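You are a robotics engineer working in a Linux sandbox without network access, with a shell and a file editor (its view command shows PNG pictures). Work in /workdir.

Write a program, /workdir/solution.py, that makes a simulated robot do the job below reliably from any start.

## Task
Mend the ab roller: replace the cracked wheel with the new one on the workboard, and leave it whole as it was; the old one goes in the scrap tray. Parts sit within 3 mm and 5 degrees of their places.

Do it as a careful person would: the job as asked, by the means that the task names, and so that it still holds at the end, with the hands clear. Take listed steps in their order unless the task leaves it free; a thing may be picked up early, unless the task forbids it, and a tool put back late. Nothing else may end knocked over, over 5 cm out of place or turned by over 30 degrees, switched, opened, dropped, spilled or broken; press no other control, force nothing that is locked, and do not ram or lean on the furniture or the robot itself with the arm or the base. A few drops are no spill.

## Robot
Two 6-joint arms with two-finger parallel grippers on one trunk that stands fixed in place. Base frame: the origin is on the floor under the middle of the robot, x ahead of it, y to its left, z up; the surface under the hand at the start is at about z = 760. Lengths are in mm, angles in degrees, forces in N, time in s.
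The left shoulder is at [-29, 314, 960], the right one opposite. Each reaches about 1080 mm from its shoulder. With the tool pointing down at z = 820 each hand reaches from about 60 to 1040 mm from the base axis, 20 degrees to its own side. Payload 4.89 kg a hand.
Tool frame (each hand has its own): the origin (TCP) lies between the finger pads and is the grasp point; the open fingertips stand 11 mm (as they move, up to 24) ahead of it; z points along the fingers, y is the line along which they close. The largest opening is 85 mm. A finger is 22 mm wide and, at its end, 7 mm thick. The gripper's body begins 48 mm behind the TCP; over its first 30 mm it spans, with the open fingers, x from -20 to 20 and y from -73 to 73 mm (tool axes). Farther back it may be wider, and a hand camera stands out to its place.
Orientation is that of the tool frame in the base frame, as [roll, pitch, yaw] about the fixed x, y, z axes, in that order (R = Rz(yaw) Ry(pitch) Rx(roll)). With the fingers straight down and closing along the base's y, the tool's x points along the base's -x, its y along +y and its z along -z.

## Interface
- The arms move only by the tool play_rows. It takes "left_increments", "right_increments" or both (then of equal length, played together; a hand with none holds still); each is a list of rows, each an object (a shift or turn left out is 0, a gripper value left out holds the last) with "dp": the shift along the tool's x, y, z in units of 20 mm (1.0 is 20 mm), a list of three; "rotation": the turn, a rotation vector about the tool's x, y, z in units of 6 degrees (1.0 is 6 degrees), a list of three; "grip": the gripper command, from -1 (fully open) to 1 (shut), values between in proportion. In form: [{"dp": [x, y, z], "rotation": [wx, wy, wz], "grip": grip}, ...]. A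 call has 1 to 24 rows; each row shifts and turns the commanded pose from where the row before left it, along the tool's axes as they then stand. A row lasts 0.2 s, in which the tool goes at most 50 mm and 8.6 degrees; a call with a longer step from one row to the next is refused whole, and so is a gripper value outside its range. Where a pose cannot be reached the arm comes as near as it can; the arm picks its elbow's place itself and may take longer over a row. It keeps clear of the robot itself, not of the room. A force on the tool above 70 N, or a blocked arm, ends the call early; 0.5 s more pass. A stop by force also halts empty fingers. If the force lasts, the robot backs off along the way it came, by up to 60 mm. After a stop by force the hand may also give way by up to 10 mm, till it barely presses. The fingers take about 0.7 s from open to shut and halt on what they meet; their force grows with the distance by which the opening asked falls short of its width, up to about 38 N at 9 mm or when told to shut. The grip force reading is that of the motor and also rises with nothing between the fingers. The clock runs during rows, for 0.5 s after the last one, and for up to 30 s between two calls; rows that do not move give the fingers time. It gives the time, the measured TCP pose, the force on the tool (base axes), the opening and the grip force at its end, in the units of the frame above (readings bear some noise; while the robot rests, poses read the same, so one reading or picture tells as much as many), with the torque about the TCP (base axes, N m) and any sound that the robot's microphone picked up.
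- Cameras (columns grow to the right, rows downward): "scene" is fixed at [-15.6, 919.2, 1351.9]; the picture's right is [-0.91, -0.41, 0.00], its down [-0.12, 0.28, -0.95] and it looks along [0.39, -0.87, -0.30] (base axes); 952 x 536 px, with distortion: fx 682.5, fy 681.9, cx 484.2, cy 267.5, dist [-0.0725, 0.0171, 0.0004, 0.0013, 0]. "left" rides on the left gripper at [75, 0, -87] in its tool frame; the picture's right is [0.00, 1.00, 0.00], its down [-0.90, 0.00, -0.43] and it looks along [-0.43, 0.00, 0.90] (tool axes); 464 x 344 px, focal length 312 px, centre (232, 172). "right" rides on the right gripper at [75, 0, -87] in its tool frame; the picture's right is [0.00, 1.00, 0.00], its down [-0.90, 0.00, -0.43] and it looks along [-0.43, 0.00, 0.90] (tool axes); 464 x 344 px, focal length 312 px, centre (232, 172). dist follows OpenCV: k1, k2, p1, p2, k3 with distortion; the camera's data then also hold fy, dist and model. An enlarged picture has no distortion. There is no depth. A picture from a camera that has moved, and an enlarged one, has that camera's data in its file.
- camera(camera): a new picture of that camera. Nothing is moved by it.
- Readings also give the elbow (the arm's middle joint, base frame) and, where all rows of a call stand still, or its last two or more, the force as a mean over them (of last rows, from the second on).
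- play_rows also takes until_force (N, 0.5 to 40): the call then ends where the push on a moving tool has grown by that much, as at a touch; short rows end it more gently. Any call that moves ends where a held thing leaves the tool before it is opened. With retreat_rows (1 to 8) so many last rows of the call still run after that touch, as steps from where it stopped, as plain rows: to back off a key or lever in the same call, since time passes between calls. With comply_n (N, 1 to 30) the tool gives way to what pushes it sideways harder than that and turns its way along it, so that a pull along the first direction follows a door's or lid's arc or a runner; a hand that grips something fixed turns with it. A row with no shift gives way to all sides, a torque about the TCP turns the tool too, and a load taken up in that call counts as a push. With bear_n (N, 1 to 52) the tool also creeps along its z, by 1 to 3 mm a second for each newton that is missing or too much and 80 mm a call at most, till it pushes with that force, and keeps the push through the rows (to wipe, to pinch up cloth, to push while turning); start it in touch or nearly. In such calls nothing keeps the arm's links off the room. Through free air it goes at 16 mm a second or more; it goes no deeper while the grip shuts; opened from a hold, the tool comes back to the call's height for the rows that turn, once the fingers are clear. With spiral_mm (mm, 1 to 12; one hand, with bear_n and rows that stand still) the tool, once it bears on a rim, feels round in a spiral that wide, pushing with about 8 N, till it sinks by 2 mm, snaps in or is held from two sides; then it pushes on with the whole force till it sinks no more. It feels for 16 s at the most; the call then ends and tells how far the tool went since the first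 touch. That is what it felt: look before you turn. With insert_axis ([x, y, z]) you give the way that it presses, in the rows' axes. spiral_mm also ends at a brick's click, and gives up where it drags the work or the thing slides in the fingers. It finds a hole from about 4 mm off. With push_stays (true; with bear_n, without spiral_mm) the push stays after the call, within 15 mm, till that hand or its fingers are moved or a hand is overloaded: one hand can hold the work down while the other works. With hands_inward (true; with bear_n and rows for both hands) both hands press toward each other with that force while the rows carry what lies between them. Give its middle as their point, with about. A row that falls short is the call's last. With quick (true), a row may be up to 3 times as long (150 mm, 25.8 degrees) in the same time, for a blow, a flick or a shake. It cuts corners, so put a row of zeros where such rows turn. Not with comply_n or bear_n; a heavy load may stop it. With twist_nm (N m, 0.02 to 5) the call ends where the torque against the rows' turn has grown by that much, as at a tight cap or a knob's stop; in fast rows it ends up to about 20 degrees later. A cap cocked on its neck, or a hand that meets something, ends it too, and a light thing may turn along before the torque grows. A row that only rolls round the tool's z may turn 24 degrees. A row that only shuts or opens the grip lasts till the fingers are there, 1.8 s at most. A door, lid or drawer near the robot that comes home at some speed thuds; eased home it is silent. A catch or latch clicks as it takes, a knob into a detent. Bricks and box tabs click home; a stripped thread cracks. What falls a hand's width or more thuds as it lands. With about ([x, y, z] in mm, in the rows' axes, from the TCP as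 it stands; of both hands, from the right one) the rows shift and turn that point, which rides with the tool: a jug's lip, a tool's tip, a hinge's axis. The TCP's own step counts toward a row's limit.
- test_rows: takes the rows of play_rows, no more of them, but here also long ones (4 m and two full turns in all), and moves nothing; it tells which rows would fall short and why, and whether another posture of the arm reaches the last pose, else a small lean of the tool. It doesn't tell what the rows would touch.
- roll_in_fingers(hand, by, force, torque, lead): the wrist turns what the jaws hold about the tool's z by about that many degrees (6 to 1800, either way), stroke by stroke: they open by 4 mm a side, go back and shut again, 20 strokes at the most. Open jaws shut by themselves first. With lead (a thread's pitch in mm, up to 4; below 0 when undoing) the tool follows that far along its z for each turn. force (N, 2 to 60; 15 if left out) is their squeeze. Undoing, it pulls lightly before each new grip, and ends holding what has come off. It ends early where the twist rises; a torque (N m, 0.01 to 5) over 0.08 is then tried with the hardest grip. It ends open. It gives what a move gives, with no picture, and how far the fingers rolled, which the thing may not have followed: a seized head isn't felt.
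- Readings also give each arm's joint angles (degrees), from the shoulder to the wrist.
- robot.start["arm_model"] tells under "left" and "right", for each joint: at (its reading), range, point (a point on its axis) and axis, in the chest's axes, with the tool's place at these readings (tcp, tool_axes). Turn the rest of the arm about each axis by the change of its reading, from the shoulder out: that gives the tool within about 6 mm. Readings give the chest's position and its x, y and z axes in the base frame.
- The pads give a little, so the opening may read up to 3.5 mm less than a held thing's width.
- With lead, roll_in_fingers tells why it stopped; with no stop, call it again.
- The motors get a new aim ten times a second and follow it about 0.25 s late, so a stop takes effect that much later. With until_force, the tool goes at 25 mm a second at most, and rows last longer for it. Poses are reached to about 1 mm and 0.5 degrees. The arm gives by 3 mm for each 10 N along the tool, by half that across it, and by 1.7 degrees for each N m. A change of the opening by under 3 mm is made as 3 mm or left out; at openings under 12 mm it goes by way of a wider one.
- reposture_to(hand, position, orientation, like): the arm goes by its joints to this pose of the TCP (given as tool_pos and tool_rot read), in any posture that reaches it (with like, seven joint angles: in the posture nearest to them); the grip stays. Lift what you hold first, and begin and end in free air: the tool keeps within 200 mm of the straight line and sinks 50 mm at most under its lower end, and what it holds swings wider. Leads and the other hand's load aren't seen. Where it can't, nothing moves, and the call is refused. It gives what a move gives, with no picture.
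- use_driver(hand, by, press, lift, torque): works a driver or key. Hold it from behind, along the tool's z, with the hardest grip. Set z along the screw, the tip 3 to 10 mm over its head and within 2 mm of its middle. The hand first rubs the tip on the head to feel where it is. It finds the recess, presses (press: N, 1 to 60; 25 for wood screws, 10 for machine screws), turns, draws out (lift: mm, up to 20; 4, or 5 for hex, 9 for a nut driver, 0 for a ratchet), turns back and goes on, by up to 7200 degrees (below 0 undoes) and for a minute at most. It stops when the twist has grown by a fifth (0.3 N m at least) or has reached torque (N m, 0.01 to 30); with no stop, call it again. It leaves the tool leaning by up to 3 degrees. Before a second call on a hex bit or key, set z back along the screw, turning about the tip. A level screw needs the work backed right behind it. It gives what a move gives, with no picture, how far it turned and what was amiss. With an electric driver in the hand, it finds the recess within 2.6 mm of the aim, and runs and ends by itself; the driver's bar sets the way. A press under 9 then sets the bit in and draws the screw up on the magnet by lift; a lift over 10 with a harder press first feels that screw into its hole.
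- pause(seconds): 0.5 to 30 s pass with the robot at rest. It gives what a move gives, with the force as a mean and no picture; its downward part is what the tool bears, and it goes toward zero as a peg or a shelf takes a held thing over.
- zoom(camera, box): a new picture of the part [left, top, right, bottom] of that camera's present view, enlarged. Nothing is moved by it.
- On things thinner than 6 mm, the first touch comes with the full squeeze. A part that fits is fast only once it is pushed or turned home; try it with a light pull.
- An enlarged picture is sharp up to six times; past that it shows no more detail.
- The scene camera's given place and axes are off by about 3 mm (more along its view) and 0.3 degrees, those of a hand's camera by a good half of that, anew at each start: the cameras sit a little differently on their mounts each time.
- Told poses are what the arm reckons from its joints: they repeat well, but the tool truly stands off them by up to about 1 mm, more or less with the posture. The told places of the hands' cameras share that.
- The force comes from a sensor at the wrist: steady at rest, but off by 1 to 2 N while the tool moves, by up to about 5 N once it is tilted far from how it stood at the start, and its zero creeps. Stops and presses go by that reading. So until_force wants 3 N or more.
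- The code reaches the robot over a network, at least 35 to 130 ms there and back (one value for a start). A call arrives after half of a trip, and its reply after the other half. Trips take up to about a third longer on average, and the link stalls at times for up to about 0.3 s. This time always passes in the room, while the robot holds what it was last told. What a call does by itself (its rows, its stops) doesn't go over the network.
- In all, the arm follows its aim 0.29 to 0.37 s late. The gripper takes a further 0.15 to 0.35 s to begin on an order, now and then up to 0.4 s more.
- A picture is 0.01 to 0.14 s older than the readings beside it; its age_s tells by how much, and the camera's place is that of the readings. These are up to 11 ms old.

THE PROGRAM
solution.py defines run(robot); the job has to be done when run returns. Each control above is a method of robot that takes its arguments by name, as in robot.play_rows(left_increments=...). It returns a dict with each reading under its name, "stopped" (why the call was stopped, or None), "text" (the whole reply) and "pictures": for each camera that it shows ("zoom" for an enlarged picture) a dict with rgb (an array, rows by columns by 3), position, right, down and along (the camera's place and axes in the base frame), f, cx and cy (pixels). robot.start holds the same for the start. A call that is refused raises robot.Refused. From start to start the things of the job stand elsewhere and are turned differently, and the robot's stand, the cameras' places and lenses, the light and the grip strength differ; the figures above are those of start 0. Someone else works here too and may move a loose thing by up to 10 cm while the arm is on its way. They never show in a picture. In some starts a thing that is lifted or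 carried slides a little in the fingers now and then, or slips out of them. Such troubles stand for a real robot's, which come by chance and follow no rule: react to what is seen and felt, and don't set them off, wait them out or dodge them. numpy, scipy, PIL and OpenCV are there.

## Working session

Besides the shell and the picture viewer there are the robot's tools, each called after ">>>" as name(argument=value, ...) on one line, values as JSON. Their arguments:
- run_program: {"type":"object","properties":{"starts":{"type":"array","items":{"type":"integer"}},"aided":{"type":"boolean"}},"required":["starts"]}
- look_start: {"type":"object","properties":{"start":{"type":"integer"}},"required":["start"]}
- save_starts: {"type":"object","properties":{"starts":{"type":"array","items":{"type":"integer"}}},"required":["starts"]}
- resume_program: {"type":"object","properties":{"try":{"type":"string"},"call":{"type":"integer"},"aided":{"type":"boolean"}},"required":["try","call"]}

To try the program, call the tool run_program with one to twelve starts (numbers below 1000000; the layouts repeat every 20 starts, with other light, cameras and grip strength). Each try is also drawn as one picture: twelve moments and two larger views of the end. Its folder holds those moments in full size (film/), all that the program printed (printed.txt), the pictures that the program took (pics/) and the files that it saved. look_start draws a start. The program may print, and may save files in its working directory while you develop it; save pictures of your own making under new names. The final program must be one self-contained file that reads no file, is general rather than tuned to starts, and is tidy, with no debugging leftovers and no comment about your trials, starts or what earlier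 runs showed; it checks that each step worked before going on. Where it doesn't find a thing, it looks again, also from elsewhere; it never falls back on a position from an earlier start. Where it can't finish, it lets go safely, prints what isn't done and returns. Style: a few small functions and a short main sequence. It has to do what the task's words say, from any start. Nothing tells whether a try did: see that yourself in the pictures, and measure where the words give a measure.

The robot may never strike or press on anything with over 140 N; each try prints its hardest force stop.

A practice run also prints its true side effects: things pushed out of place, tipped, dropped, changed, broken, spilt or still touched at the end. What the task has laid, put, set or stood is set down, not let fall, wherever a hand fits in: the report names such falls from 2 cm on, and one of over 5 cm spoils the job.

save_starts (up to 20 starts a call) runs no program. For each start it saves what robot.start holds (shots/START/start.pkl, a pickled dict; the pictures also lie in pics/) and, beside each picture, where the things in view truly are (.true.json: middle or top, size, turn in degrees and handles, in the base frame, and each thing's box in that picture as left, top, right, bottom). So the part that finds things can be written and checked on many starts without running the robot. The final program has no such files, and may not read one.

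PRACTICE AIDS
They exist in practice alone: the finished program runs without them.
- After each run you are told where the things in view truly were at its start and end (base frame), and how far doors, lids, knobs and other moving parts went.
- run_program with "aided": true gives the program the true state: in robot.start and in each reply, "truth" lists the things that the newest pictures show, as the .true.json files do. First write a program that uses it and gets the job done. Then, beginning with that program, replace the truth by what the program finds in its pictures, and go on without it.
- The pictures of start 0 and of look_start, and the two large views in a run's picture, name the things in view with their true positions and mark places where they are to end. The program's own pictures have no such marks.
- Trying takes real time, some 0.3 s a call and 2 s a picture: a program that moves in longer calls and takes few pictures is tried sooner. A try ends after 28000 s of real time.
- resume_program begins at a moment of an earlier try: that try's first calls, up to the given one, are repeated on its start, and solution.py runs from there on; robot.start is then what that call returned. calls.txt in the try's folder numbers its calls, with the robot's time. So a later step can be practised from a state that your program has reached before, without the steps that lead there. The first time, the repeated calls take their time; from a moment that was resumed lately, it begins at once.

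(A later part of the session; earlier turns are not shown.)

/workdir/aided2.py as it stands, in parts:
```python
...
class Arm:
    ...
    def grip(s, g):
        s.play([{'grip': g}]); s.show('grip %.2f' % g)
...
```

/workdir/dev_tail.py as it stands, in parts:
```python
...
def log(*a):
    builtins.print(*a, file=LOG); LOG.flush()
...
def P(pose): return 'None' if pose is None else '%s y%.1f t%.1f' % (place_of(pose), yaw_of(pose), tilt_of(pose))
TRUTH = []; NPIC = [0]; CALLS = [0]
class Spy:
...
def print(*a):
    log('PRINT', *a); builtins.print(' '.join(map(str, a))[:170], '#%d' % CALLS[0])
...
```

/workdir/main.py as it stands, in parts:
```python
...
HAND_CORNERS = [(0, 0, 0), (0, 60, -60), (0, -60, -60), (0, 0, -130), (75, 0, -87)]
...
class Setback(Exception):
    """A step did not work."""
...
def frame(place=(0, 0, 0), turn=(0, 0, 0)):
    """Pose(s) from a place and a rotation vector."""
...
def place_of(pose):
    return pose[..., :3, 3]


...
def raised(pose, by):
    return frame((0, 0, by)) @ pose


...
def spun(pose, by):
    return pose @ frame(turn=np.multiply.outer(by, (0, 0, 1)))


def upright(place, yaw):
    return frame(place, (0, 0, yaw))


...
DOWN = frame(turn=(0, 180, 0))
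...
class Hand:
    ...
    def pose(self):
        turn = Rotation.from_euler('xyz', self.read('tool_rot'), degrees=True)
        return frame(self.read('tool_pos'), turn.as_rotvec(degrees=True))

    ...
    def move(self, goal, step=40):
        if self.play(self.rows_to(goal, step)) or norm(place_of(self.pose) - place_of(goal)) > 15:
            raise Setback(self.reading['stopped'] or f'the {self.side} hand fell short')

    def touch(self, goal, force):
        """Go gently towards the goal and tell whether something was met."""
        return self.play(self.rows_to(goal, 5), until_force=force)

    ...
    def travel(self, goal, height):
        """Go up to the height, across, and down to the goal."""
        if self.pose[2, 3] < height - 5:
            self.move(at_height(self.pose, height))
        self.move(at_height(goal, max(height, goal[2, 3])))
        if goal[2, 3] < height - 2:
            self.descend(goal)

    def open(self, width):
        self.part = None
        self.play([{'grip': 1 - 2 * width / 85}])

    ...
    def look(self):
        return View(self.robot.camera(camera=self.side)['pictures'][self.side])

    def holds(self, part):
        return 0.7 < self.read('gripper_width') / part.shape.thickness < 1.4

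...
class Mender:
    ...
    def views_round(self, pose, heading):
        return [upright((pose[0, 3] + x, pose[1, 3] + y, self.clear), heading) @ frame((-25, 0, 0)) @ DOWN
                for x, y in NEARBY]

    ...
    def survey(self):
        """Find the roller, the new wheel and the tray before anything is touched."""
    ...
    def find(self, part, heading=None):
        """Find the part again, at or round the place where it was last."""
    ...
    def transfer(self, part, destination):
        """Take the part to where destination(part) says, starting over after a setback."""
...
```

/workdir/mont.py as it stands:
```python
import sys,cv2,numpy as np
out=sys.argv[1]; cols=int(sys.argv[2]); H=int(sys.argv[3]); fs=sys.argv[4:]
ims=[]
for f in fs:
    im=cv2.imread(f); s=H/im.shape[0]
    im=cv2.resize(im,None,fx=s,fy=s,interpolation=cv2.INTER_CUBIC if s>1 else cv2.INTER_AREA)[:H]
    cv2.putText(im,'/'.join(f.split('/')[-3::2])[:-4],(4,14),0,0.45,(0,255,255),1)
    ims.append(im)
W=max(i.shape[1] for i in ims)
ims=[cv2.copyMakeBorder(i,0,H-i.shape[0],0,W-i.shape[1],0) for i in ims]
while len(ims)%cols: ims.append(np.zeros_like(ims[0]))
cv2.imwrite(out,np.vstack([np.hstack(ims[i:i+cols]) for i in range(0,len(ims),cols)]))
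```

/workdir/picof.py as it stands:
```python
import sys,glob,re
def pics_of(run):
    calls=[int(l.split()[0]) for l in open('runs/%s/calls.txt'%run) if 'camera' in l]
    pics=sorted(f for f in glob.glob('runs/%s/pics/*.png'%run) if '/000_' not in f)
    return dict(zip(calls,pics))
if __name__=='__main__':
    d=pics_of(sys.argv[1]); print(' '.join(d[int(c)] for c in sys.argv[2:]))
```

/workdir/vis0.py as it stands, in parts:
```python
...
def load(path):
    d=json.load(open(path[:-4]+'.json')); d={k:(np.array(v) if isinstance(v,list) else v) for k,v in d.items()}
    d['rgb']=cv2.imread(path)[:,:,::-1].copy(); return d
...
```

View /workdir/pics/m.png

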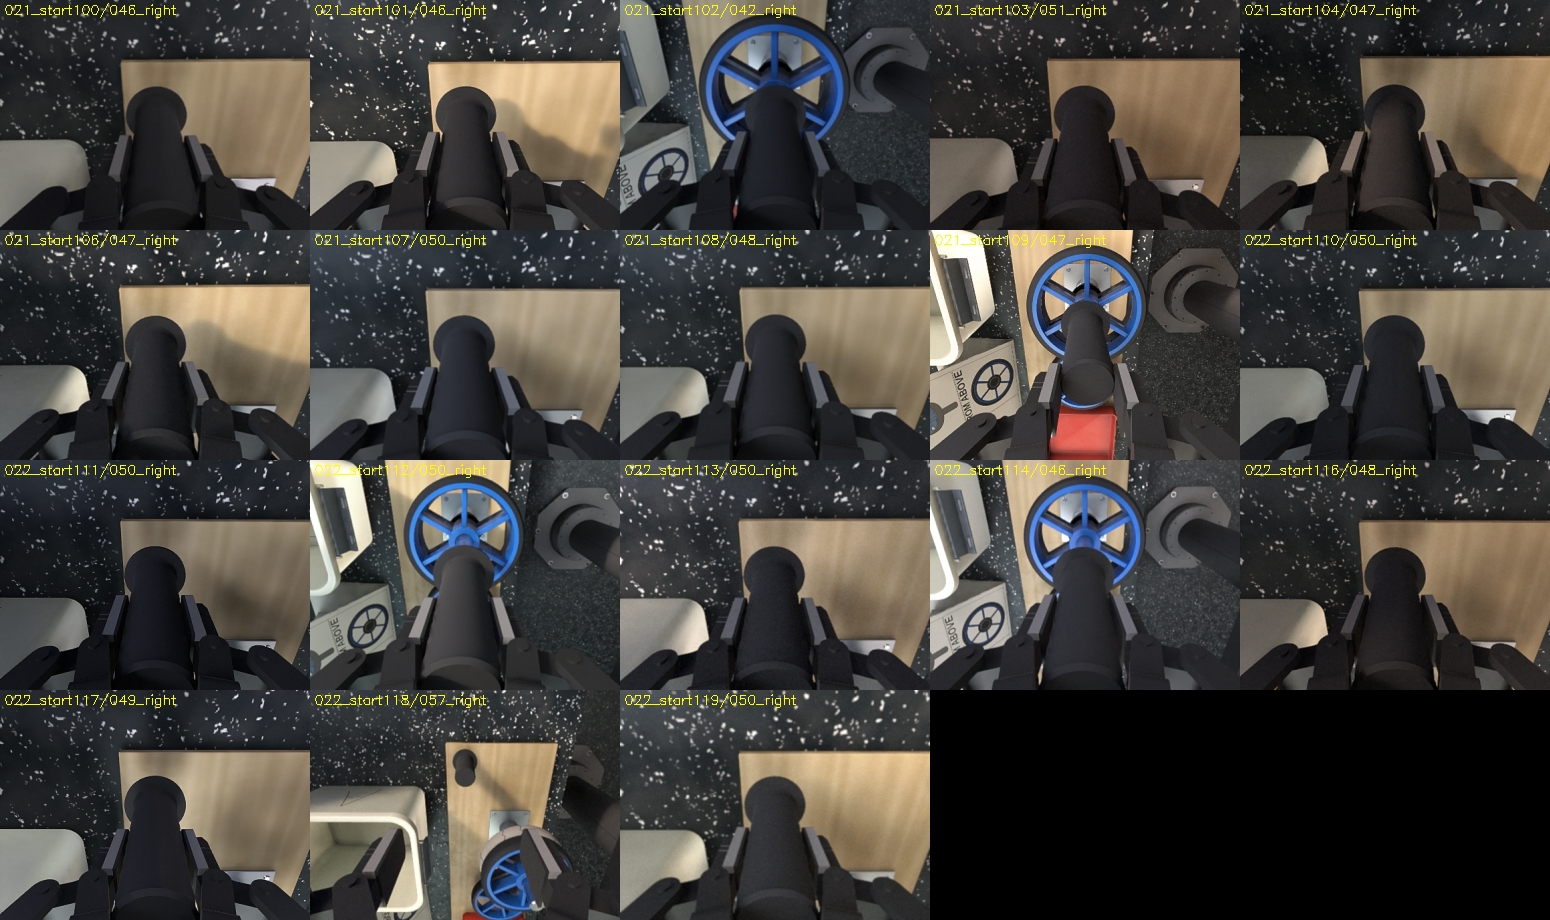

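```bash
cd /workdir; grep -h -o '{"name": "workboard"[^}]*}' shots/*/pics/*.true.json | head -2; grep -h -o '{"name": "A-marked box",[^}]*}' shots/*/pics/*.true.json | head -2
cat > dev_lay.py <<'E'

import json
TOPPLED = frame(turn=(0, 95, 0))
SLANT = frame((15, 0, 6), (0, 45, 0)) @ DOWN
def shift(job, start, end, height):
    hand = job.right
    hand.open(60)
    hand.travel(raised(start, 50), height)
    hand.touch(start, 8)
    hand.open(0)
    if not hand.holds(job.grip): raise Setback('missed')
    hand.travel(raised(end, 30), height)
    hand.touch(raised(end, -30), 5)
    ok = hand.holds(job.grip)
    hand.open(60)
    hand.move(raised(hand.pose, 60), 20)
    if not ok: raise Setback('slipped')
def truth():
    return [t for t in TRUTH if t['name'] == 'roller grip']
def run(robot):
    robot = Spy(robot); job = Mender(robot); hand = job.right
    g = np.random.default_rng(int(robot.start['pictures']['scene']['rgb'].astype(np.int64).sum()))
    job.survey(); job.transfer(job.grip, job.aside)
    tip = place_of(job.tip); rec = []
    def L(x, y, yaw):
        on = -80 < x < 140 and y > -200
        return upright((tip[0] + x, tip[1] + y, job.board + 21 - (0 if on else 14)), yaw)
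    def shot(kind, pose):
        hand.look(); rec.append(dict(call=CALLS[0], kind=kind, pose=pose.tolist(), truth=truth(), tip=tip.tolist())); json.dump(rec, open('rec.json', 'w'))
        log(kind, P(pose), truth())
    open_place = L(50, -290, -90); stand = job.grip.pose @ inv(TOPPLED) @ SLANT
    try:
        shift(job, stand, open_place @ SLANT, job.board + 150)
        cur = open_place
        for i in range(8):
            hand.open(70)
            for v in job.views_round(job.grip.pose, 90)[:1] + [job.views_round(cur, 90)[g.integers(0, 5)]]:
                with suppress(Setback): hand.travel(v, v[2, 3])
                shot('far', cur)
            hold = spun(frame((0, 0, 4)), 180 * g.integers(0, 2)) @ DOWN
            hand.open(60)
            hand.move(raised(cur @ hold, 200)); hand.move(raised(cur @ hold, 150)); shot('mid', cur)
            hand.touch(raised(cur @ hold, 70), 8); shot('near', cur)
            while True:
                x, y, yaw = g.uniform(-30, 220), g.uniform(-380, -130), g.uniform(-180, 180)
                if i % 3 == 0: x, y = g.uniform(-20, 85), g.uniform(-150, -140)
                new = L(x, y, yaw); pts = place_of(new @ hold @ frame(HAND_CORNERS)) - tip
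                if norm(pts[:, :2], axis=1).min() > 115 and not ((pts[:, 0] > 125) & (pts[:, 1] > -190)).any(): break
            if i == 7: new = open_place
            shift(job, cur @ hold, new @ hold, job.board + 230)
            hand.look(); t = truth(); cur = new
            if t: cur[:3, 3] = t[0]['centre']
        shift(job, open_place @ SLANT, stand, job.board + 150)
        job.find(job.grip); print('stood', P(job.grip.pose), truth())
    except Setback as e:
        print('ended', e)
        for v in job.views_round(job.grip.pose, 90)[:3]:
            hand.travel(v, v[2, 3]); shot('fallen', cur)
E
cat main.py dev_tail.py dev_lay.py > solution.py
```

```text
{"name": "workboard", "centre": [595.0, -65.0, 798.0], "size": [660.0, 220.0, 76.0], "yaw": -90.0, "tilt": 0, "foot_top_z": [760.0, 836.0], "box": [0, 90, 346, 213]}
{"name": "workboard", "centre": [595.0, -65.0, 798.0], "size": [660.0, 220.0, 76.0], "yaw": -90.0, "tilt": 0, "foot_top_z": [760.0, 836.0], "box": [162, 74, 464, 192]}
```

>>> run_program(starts=[55,57], aided=true)

```text
start 55: the program ran to its end; ended at 383 s after 187 calls; force stops 0; side effects: none; picture: runs/023_start55/film.png
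truly, at the start (base frame, mm): wheel middle [625.0, -20.0, 814.0], turned -76.0 degrees; wheel middle [615.0, -205.0, 929.0], turned -90.0 degrees; roller grip middle [615.0, -205.0, 998.0], turned -90.0 degrees; cracked wheel middle [615.0, -205.0, 899.0], turned -90.0 degrees; scrap top [633.0, 172.0, 778.0], turned -90.0 degrees; roller axle middle [615.0, -205.0, 883.0], turned -90.0 degrees
truly, at the end (base frame, mm): wheel middle [625.0, -20.0, 814.0], turned -76.0 degrees; wheel middle [615.0, -205.0, 929.0], turned -90.0 degrees; roller grip middle [662.0, -354.0, 790.0], turned -176.0 degrees; cracked wheel middle [615.0, -205.0, 899.0], turned -90.0 degrees; scrap top [633.0, 172.0, 778.0], turned -90.0 degrees; A-marked box front latch middle [783.0, -224.0, 911.0], turned to 165.0 degrees (shut 0.0, open 165.0); grey latch tongue middle [773.0, -224.0, 904.0], turned to 0.0 degrees (shut 0.0, open 20.0); roller axle middle [615.0, -205.0, 883.0], turned -92.0 degrees; A-marked box middle [923.0, -224.0, 848.0], turned 0.0 degrees; workboard middle [645.0, -65.0, 798.0], turned -90.0 degrees
truly, parts that move: A-marked box front latch turns from 0 (shut) to 165 (open) degrees: 165 at the start, 165 to 165 on the way, 165 at the end; grey latch tongue turns from 0 (shut) to 20 (open) degrees: 0 at the start, 0 to 0 on the way, 0 at the end; collar grip turns from 0 (shut) to 40 (open) degrees: -0 at the start, -0 to -0 on the way, -0 at the end; collar grip turns from 0 (shut) to 40 (open) degrees: -0 at the start, -0 to -0 on the way, -0 at the end; collar grip turns from 0 (shut) to 40 (open) degrees: -0 at the start, -0 to -0 on the way, -0 at the end
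ended something is in the way #180

start 57: the program crashed; ended at 114 s after 52 calls; force stops 0; side effects: none; picture: runs/023_start57/film.png
truly, at the start (base frame, mm): wheel middle [475.0, 30.0, 814.0], turned -76.0 degrees; wheel middle [465.0, -155.0, 929.0], turned -90.0 degrees; roller grip middle [465.0, -155.0, 998.0], turned -90.0 degrees; cracked wheel middle [465.0, -155.0, 899.0], turned -90.0 degrees; scrap top [483.0, 222.0, 778.0], turned -90.0 degrees; A-marked box front latch middle [633.0, -174.0, 911.0], turned to 165.0 degrees (shut 0.0, open 165.0); grey latch tongue middle [623.0, -174.0, 904.0], turned to 0.0 degrees (shut 0.0, open 20.0); roller axle middle [465.0, -155.0, 883.0], turned -90.0 degrees
truly, at the end (base frame, mm): wheel middle [475.0, 30.0, 814.0], turned -76.0 degrees; wheel middle [465.0, -156.0, 929.0], turned -90.0 degrees; roller grip middle [528.0, -280.0, 795.0], turned 89.0 degrees; cracked wheel middle [465.0, -156.0, 899.0], turned -90.0 degrees; scrap top [483.0, 222.0, 778.0], turned -90.0 degrees; A-marked box front latch middle [633.0, -174.0, 911.0], turned to 165.0 degrees (shut 0.0, open 165.0); grey latch tongue middle [623.0, -174.0, 904.0], turned to 0.0 degrees (shut 0.0, open 20.0); roller axle middle [465.0, -156.0, 883.0], turned -91.0 degrees; A-marked box middle [773.0, -174.0, 848.0], turned 0.0 degrees; red gym shorts middle [502.0, 466.0, 790.0], its own corners (two of the hem, then the upper outer ends) [[458.0, 353.0, 785.0], [431.0, 468.0, 761.0], [578.0, 502.0, 762.0], [478.0, 332.0, 767.0]], the middle of its top edge [625.0, 431.0, 776.0], 19% lying open
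truly, parts that move: A-marked box front latch turns from 0 (shut) to 165 (open) degrees: 165 at the start, 165 to 165 on the way, 165 at the end; grey latch tongue turns from 0 (shut) to 20 (open) degrees: 0 at the start, 0 to 0 on the way, 0 at the end; collar grip turns from 0 (shut) to 40 (open) degrees: -0 at the start, -0 to -0 on the way, -0 at the end
ended stopped in row 13 (right hand): the held thing left the tool; the commanded pose is now the measured one #50
Traceback (most recent call last):
  File "solution.py", line 723, in run
    shift(job, stand, open_place @ SLANT, job.board + 150)
    ~~~~~^^^^^^^^^^^^^^^^^^^^^^^^^^^^^^^^^^^^^^^^^^^^^^^^^
  File "solution.py", line 702, in shift
    hand.travel(raised(end, 30), height)
    ~~~~~~~~~~~^^^^^^^^^^^^^^^^^^^^^^^^^
  File "solution.py", line 321, in travel
    self.move(at_height(goal, max(height, goal[2, 3])))
    ~~~~~~~~~^^^^^^^^^^^^^^^^^^^^^^^^^^^^^^^^^^^^^^^^^^
  File "solution.py", line 306, in move
    raise Setback(self.reading['stopped'] or f'the {self.side} hand fell short')
<run_path>.Setback: stopped in row 13 (right hand): the held thing left the tool; the commanded pose is now the measured one

During handling of the above exception, another exception occurred:

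Traceback (most recent call last):
  File "solution.py", line 748, in run
    hand.travel(v, v[2, 3]); shot('fallen', cur)
                                            ^^^
UnboundLocalError: cannot access local variable 'cur' where it is not associated with a value
```

```bash
cd /workdir; cp main.py solution.py; tail -n 22 runs/023_start57/log.txt | cut -c1-230; echo; grep -E "^(far|near|fallen)" runs/023_start55/log.txt | cut -c1-200 | awk 'NR%3==0'; grep -B1 -A12 "#169 " runs/023_start55/log.txt | cut -c1-200
```

```text
  #36 picture
    refine [ 571.1 -312.2  873.5] y90.0 t0.1 s1.65 err [ 1.1 -1.2  2.5] truth y-90.0 t0
  #37 r n1  {'until_force': 8} -> t86 [571.2, -309.5, 890.1] [179.6, -0.2, -90.3] F[-1.1, -0.3, -0.2] w33.1 
lower grip
  #38 r n14  {'until_force': 5} -> t89 [570.5, -309.9, 844.4] [179.6, -0.2, -90.2] F[0.0, -0.5, -0.5] w36.4 stopped in row 12 (right hand): the force on the tool changed by as much as was asked; the commanded pose now 
  #39 picture
    refine [ 571.3 -310.8  830.4] y90.0 t0.4 s1.64 err [ 0.3 -0.8  1.4] truth y-90.0 t1
  #40 r n1 -0.6470588235294117  -> t91 [570.5, -310.0, 844.8] [179.6, -0.2, -90.2] F[0.0, 0.2, 0.1] w70.0 
  #41 r n5   -> t93 [570.2, -310.1, 932.4] [179.6, -0.2, -90.2] F[0.0, -0.4, -0.5] w70.0 
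  #42 r n1  {'until_force': 8} -> t94 [572.5, -310.4, 936.4] [179.6, -0.2, -90.2] F[-0.4, -0.6, -0.8] w70.0 
  #43 picture
    refine [ 571.1 -310.3  827.6] y90.0 t0.4 s1.44 err [ 1.1 -0.3  0.6] truth y-90.0 t0
  #44 r n1 -0.41176470588235303  -> t95 [572.5, -310.4, 936.4] [179.6, -0.2, -90.2] F[0.0, -0.3, -0.8] w59.9 
  #45 r n7   -> t97 [570.6, -317.9, 925.6] [-179.5, 50.2, -89.5] F[0.3, -0.6, 0.1] w59.9 
  #46 r n7  {'until_force': 8} -> t100 [571.0, -318.0, 891.3] [179.8, 50.1, -90.0] F[-0.6, 0.0, 0.4] w59.9 
  #47 r n10  {'until_force': 8} -> t102 [571.1, -317.5, 842.2] [179.8, 50.1, -90.0] F[0.2, -1.4, 0.1] w59.9 
  #48 r n1 1.0  -> t104 [571.1, -317.7, 842.2] [179.9, 50.0, -90.2] F[-0.3, -1.8, 0.4] w32.8 
  #49 r n3   -> t106 [570.8, -317.6, 925.4] [179.8, 50.0, -90.2] F[1.1, -0.5, -0.7] w32.8 
  #50 r n24   -> t109 [542.7, -392.1, 925.2] [142.8, -1.1, 175.8] F[0.7, -0.2, -0.9] w0.0 stopped in row 13 (right hand): the held thing left the tool; the commanded pose is now the measured one
PRINT ended stopped in row 13 (right hand): the held thing left the tool; the commanded pose is now the measured one
  #51 r n5   -> t111 [542.4, -392.0, 1105.6] [143.0, -1.1, 175.8] F[0.3, 0.0, -0.5] w0.0 
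  #52 r n13   -> t114 [571.7, -335.2, 1105.5] [179.9, 0.1, -90.0] F[-0.6, -0.8, -0.7] w0.0 

near [ 666.6 -494.1  782.7] y-90.0 t0.0 [{'name': 'roller grip', 'centre': [666.0, -492.0, 781.0], 'size': [49.0, 49.0, 106.0], 'yaw': -39.0, 'tilt': 95, 'foot_top_z': [749.0, 813.0]}]
near [ 648. -354.  795.] y142.8 t0.0 [{'name': 'roller grip', 'centre': [648.0, -354.0, 795.0], 'size': [49.0, 49.0, 106.0], 'yaw': -167.0, 'tilt': 95, 'foot_top_z': [764.0, 827.0]}]
near [ 700. -423.  789.] y111.7 t0.0 [{'name': 'roller grip', 'centre': [700.0, -423.0, 789.0], 'size': [49.0, 49.0, 106.0], 'yaw': -141.0, 'tilt': 87, 'foot_top_z': [757.0, 820.0]}]
near [ 686. -479.  781.] y44.5 t0.0 [{'name': 'roller grip', 'centre': [686.0, -479.0, 781.0], 'size': [49.0, 49.0, 106.0], 'yaw': -13.0, 'tilt': 95, 'foot_top_z': [749.0, 814.0]}]
near [ 662. -354.  790.] y92.3 t0.0 [{'name': 'roller grip', 'centre': [662.0, -354.0, 790.0], 'size': [49.0, 49.0, 106.0], 'yaw': -176.0, 'tilt': 90, 'foot_top_z': [765.0, 816.0]}]
fallen [ 662. -354.  790.] y92.3 t0.0 [{'name': 'roller grip', 'centre': [662.0, -354.0, 790.0], 'size': [49.0, 49.0, 106.0], 'yaw': -176.0, 'tilt': 90, 'foot_top_z': [765.0, 816.0]}]
far [ 662. -354.  790.] y92.3 t0.0 [{'name': 'roller grip', 'centre': [662.0, -354.0, 790.0], 'size': [49.0, 49.0, 106.0], 'yaw': -176.0, 'tilt': 90, 'foot_top_z': [765.0, 816.0]}]
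  #169 r n2   -> t348 [661.8, -379.7, 1105.6] [-179.7, -0.3, -89.9] F[-0.2, 0.5, 1.0] w70.6 
  #170 picture
far [ 662. -354.  790.] y92.3 t0.0 [{'name': 'roller grip', 'centre': [662.0, -354.0, 790.0], 'size': [49.0, 49.0, 106.0], 'yaw': -176.0, 'tilt': 90, 'foot_top_z': [765.0, 816.0]}]
  #171 r n1 -0.41176470588235303  -> t350 [661.8, -379.5, 1105.6] [-179.9, -0.3, -89.9] F[0.3, 0.3, 1.0] w60.5 
  #172 r n23   -> t355 [662.0, -353.5, 994.7] [-179.7, 0.1, 92.2] F[-0.3, 0.3, 0.9] w60.5 
  #173 r n2   -> t356 [662.4, -354.9, 944.1] [179.6, -0.1, 92.3] F[0.1, 0.5, 1.0] w60.5 
  #174 picture
mid [ 662. -354.  790.] y92.3 t0.0 [{'name': 'roller grip', 'centre': [662.0, -354.0, 790.0], 'size': [49.0, 49.0, 106.0], 'yaw': -176.0, 'tilt': 90, 'foot_top_z': [765.0, 816.0]}]
  #175 r n17  {'until_force': 8} -> t361 [661.8, -353.7, 864.1] [179.9, 0.3, 92.3] F[-0.1, 0.1, 1.0] w60.5 
  #176 picture
near [ 662. -354.  790.] y92.3 t0.0 [{'name': 'roller grip', 'centre': [662.0, -354.0, 790.0], 'size': [49.0, 49.0, 106.0], 'yaw': -176.0, 'tilt': 90, 'foot_top_z': [765.0, 816.0]}]
  #177 r n1 -0.41176470588235303  -> t362 [661.8, -353.7, 864.2] [179.9, 0.3, 92.3] F[-0.3, 0.2, 1.0] w60.5 
  #178 r n4   -> t364 [662.2, -354.0, 1005.1] [-180.0, 0.1, 92.3] F[0.3, 0.1, 0.2] w60.5 
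```

View /workdir/runs/023_start57/film.png

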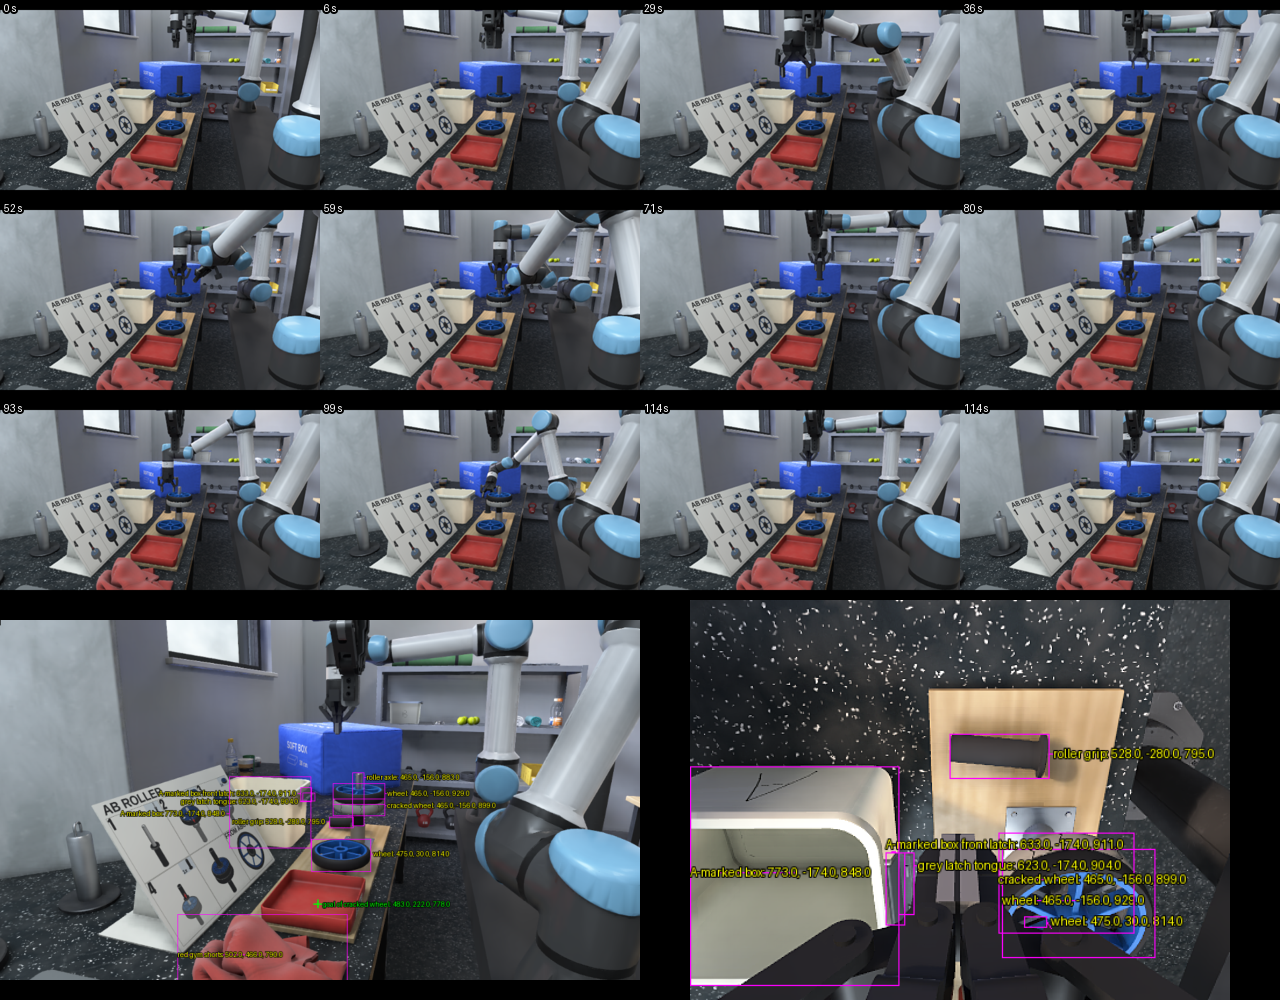

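```bash
cd /workdir; grep -A3 "#179 " runs/023_start55/log.txt | cut -c1-260; python3 - <<'E'
import json,glob,collections
D=collections.defaultdict(list)
for s in range(20):
    T={}
    for f in glob.glob(f'shots/{s}/pics/*.true.json'):
        for t in json.load(open(f))['things']: T[t['name']]=t
    a=T.get('roller axle') or T.get('roller grip')
    for n,t in T.items():
        c=t.get('centre') or t.get('top')
        if c and a: D[n].append((s,round(c[0]-a['centre'][0]),round(c[1]-a['centre'][1]),c[2],t.get('size')))
for n,v in D.items(): print(n,len(v),v[:2])
E
python3 mont.py pics/m.png 4 220 $(for s in 0 1 2 3 4 5 6 7 8 9 10 11 12 13 14 15 16 17 18 19; do echo shots/$s/pics/000_scene.png; done)
```

```text
  #179 r n24  {'until_force': 8} -> t369 [662.9, -354.2, 887.7] [-179.9, 0.1, 92.3] F[-0.1, 0.4, 1.2] w60.5 
  #180 r n9  {'until_force': 8} -> t372 [663.4, -354.3, 856.3] [-179.9, -0.6, 92.3] F[-0.1, -0.5, 2.1] w60.5 stopped in row 9 (right hand): the force on the tool changed by as much as was asked; the commanded pose now l
PRINT ended something is in the way
  #181 r n7   -> t374 [661.2, -351.5, 1104.2] [-179.9, 0.2, 92.3] F[-0.3, 0.1, 0.5] w60.5 
wheel 20 [(0, 0, 0, 929.0, [148.0, 151.0, 30.0]), (1, 0, 0, 929.0, [148.0, 151.0, 30.0])]
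roller grip 20 [(0, 0, 0, 998.0, [49.0, 49.0, 106.0]), (1, 0, 0, 998.0, [49.0, 49.0, 106.0])]
cracked wheel 20 [(0, 0, 0, 899.0, [148.0, 151.0, 30.0]), (1, 0, 0, 899.0, [148.0, 151.0, 30.0])]
scrap 20 [(0, 18, 377, 778.0, [174.0, 174.0]), (1, 18, 377, 778.0, [174.0, 174.0])]
A-marked box front latch 14 [(0, 168, -18, 911.0, None), (1, 168, -18, 911.0, None)]
grey latch tongue 14 [(0, 158, -18, 904.0, None), (1, 158, -18, 904.0, None)]
roller axle 20 [(0, 0, 0, 883.0, [50.0, 50.0, 211.0]), (1, 0, 0, 883.0, [50.0, 50.0, 211.0])]
scrap tray 8 [(3, 18, 377, 791.0, [180.0, 180.0, 34.0]), (10, 18, 377, 791.0, [180.0, 180.0, 34.0])]
workboard 2 [(14, 30, 140, 798.0, [660.0, 220.0, 76.0]), (18, 30, 140, 798.0, [660.0, 220.0, 76.0])]
roller leaflet 1 [(18, 298, 332, 893.0, [420.0, 193.0, 265.0])]
```

View /workdir/pics/m.png

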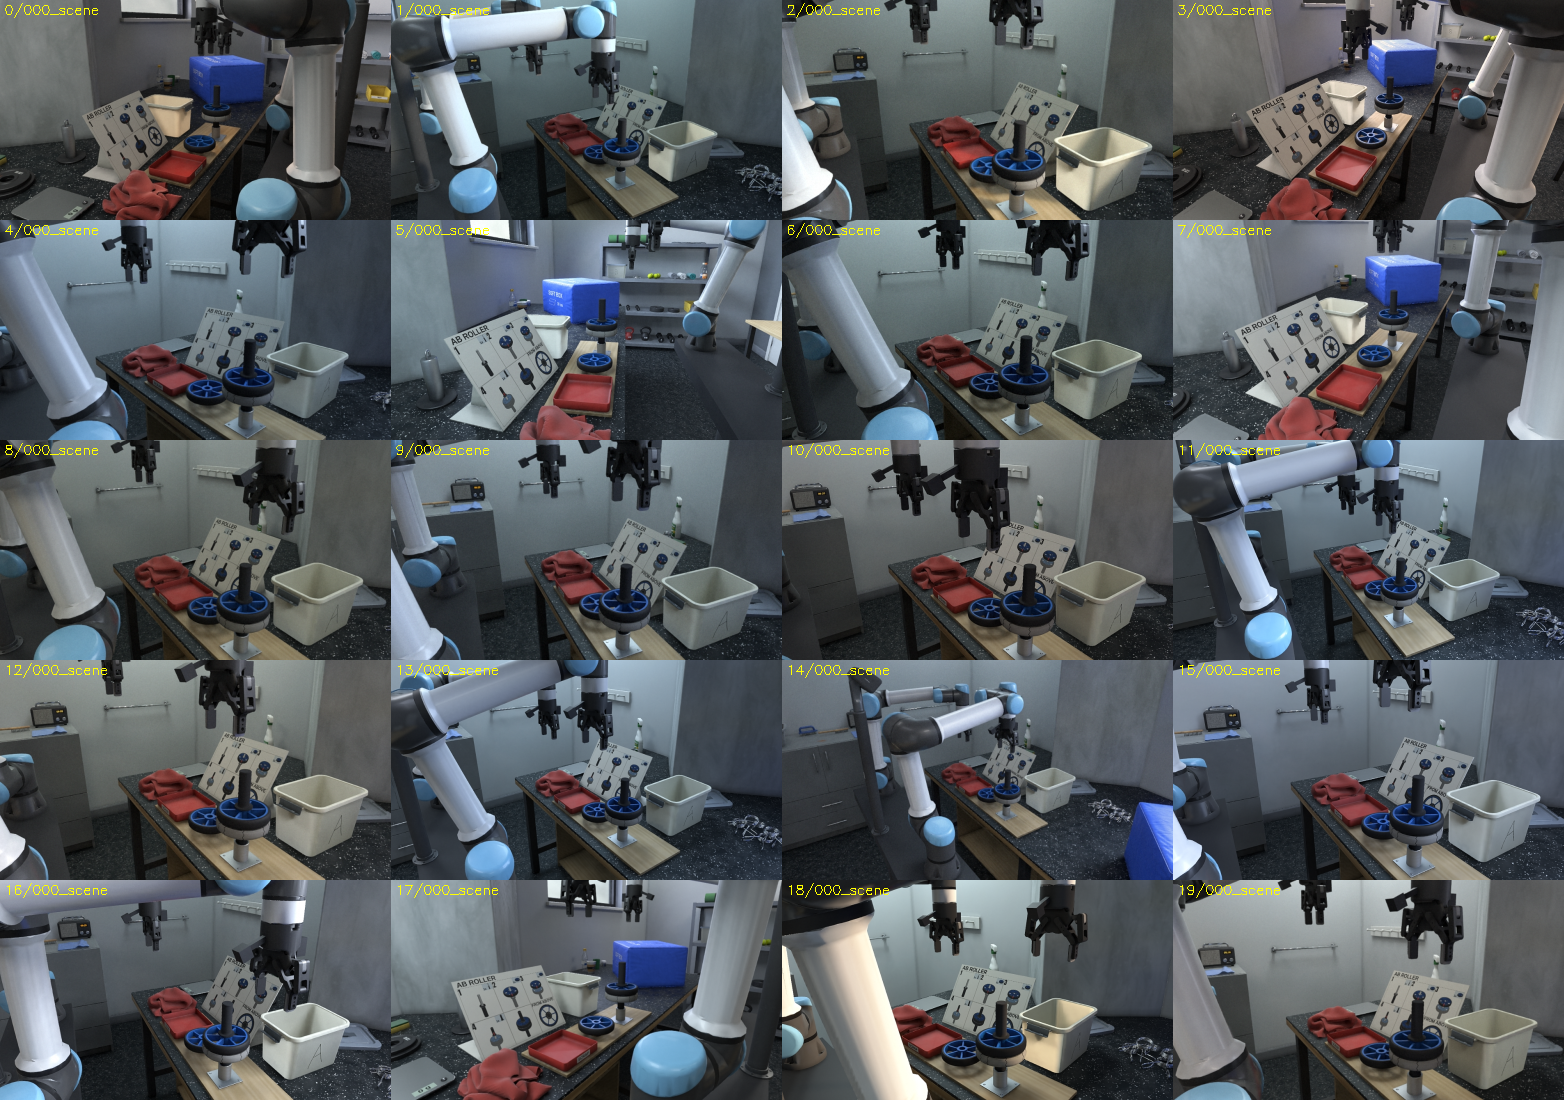

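```bash
cd /workdir; python3 mont.py pics/m.png 4 290 $(python3 picof.py 023_start55 $(python3 -c "
import json
r=json.load(open('runs/023_start55/rec.json')); print(*[x['call'] for x in r[0:4]+r[8:20]])"))
```

```text
(no output)
```

View /workdir/pics/m.png

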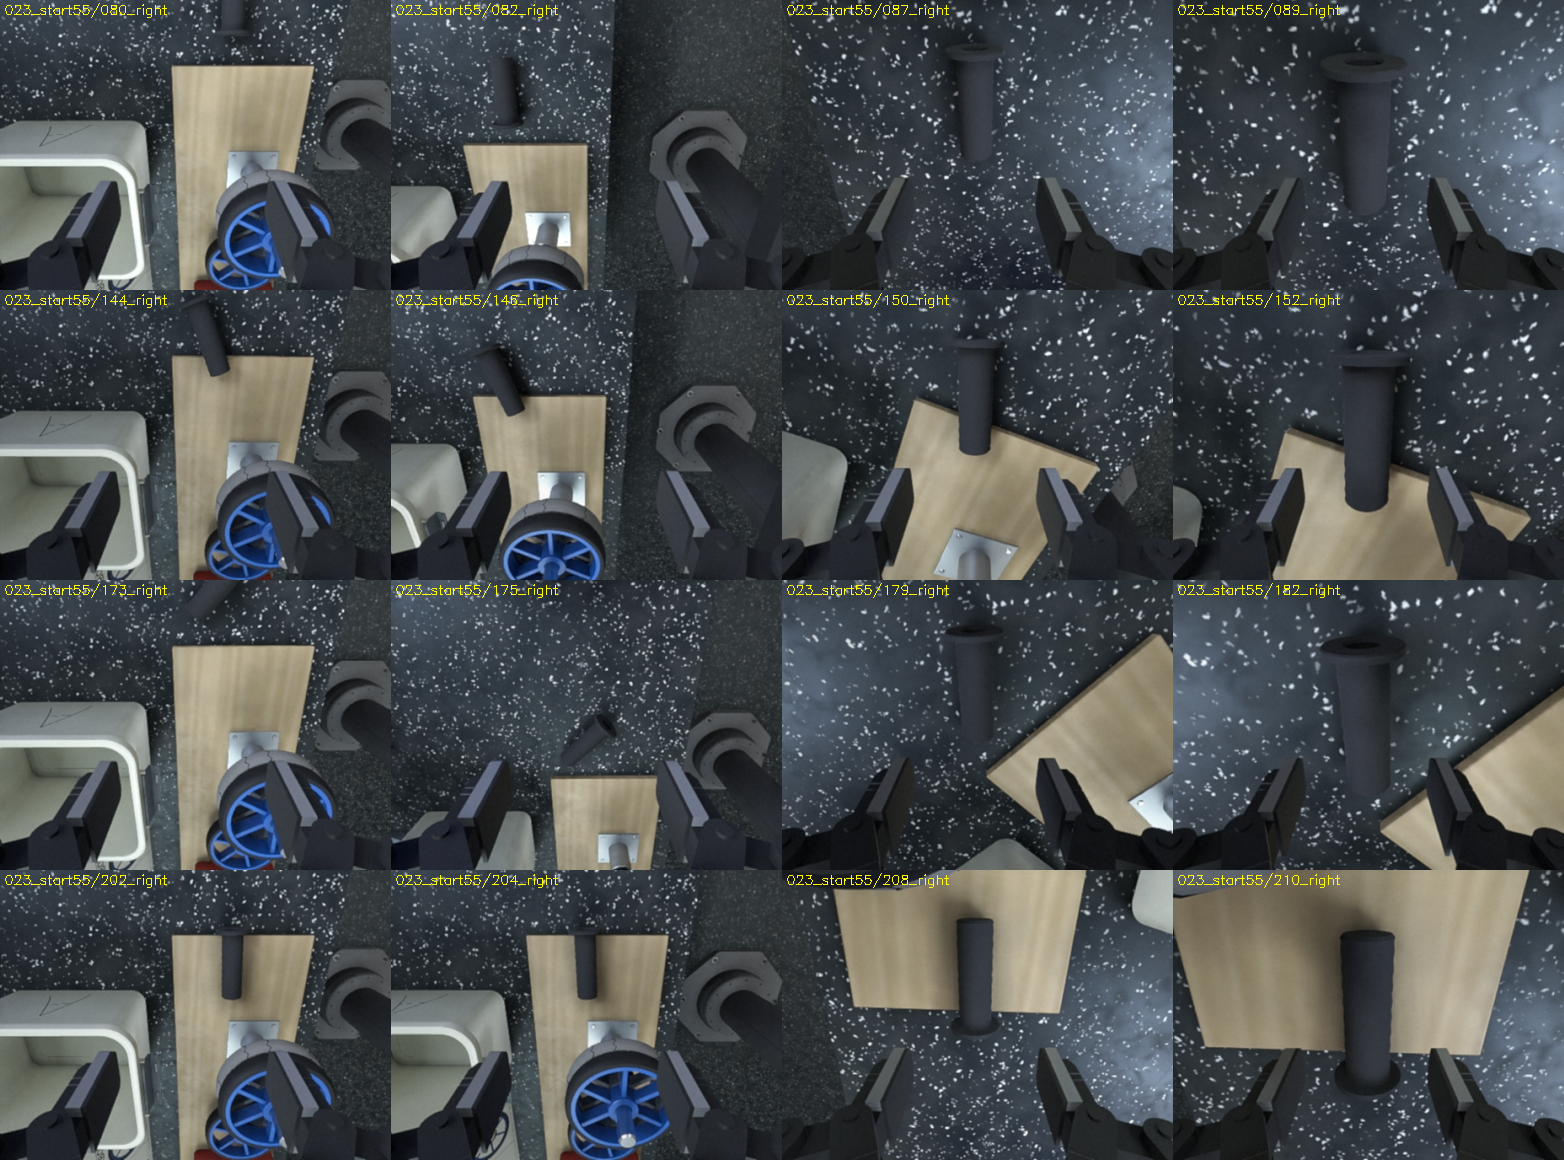

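```bash
cd /workdir; sed -i 's/min() > 115/min() > 135/; s/x, y = g.uniform(-20, 85), g.uniform(-150, -140)/x, y = g.uniform(-20, 110), g.uniform(-170, -120)/; s/^    try:$/    cur = open_place\n    try:/' dev_lay.py; cat main.py dev_tail.py dev_lay.py > solution.py
```

```text
(no output)
```

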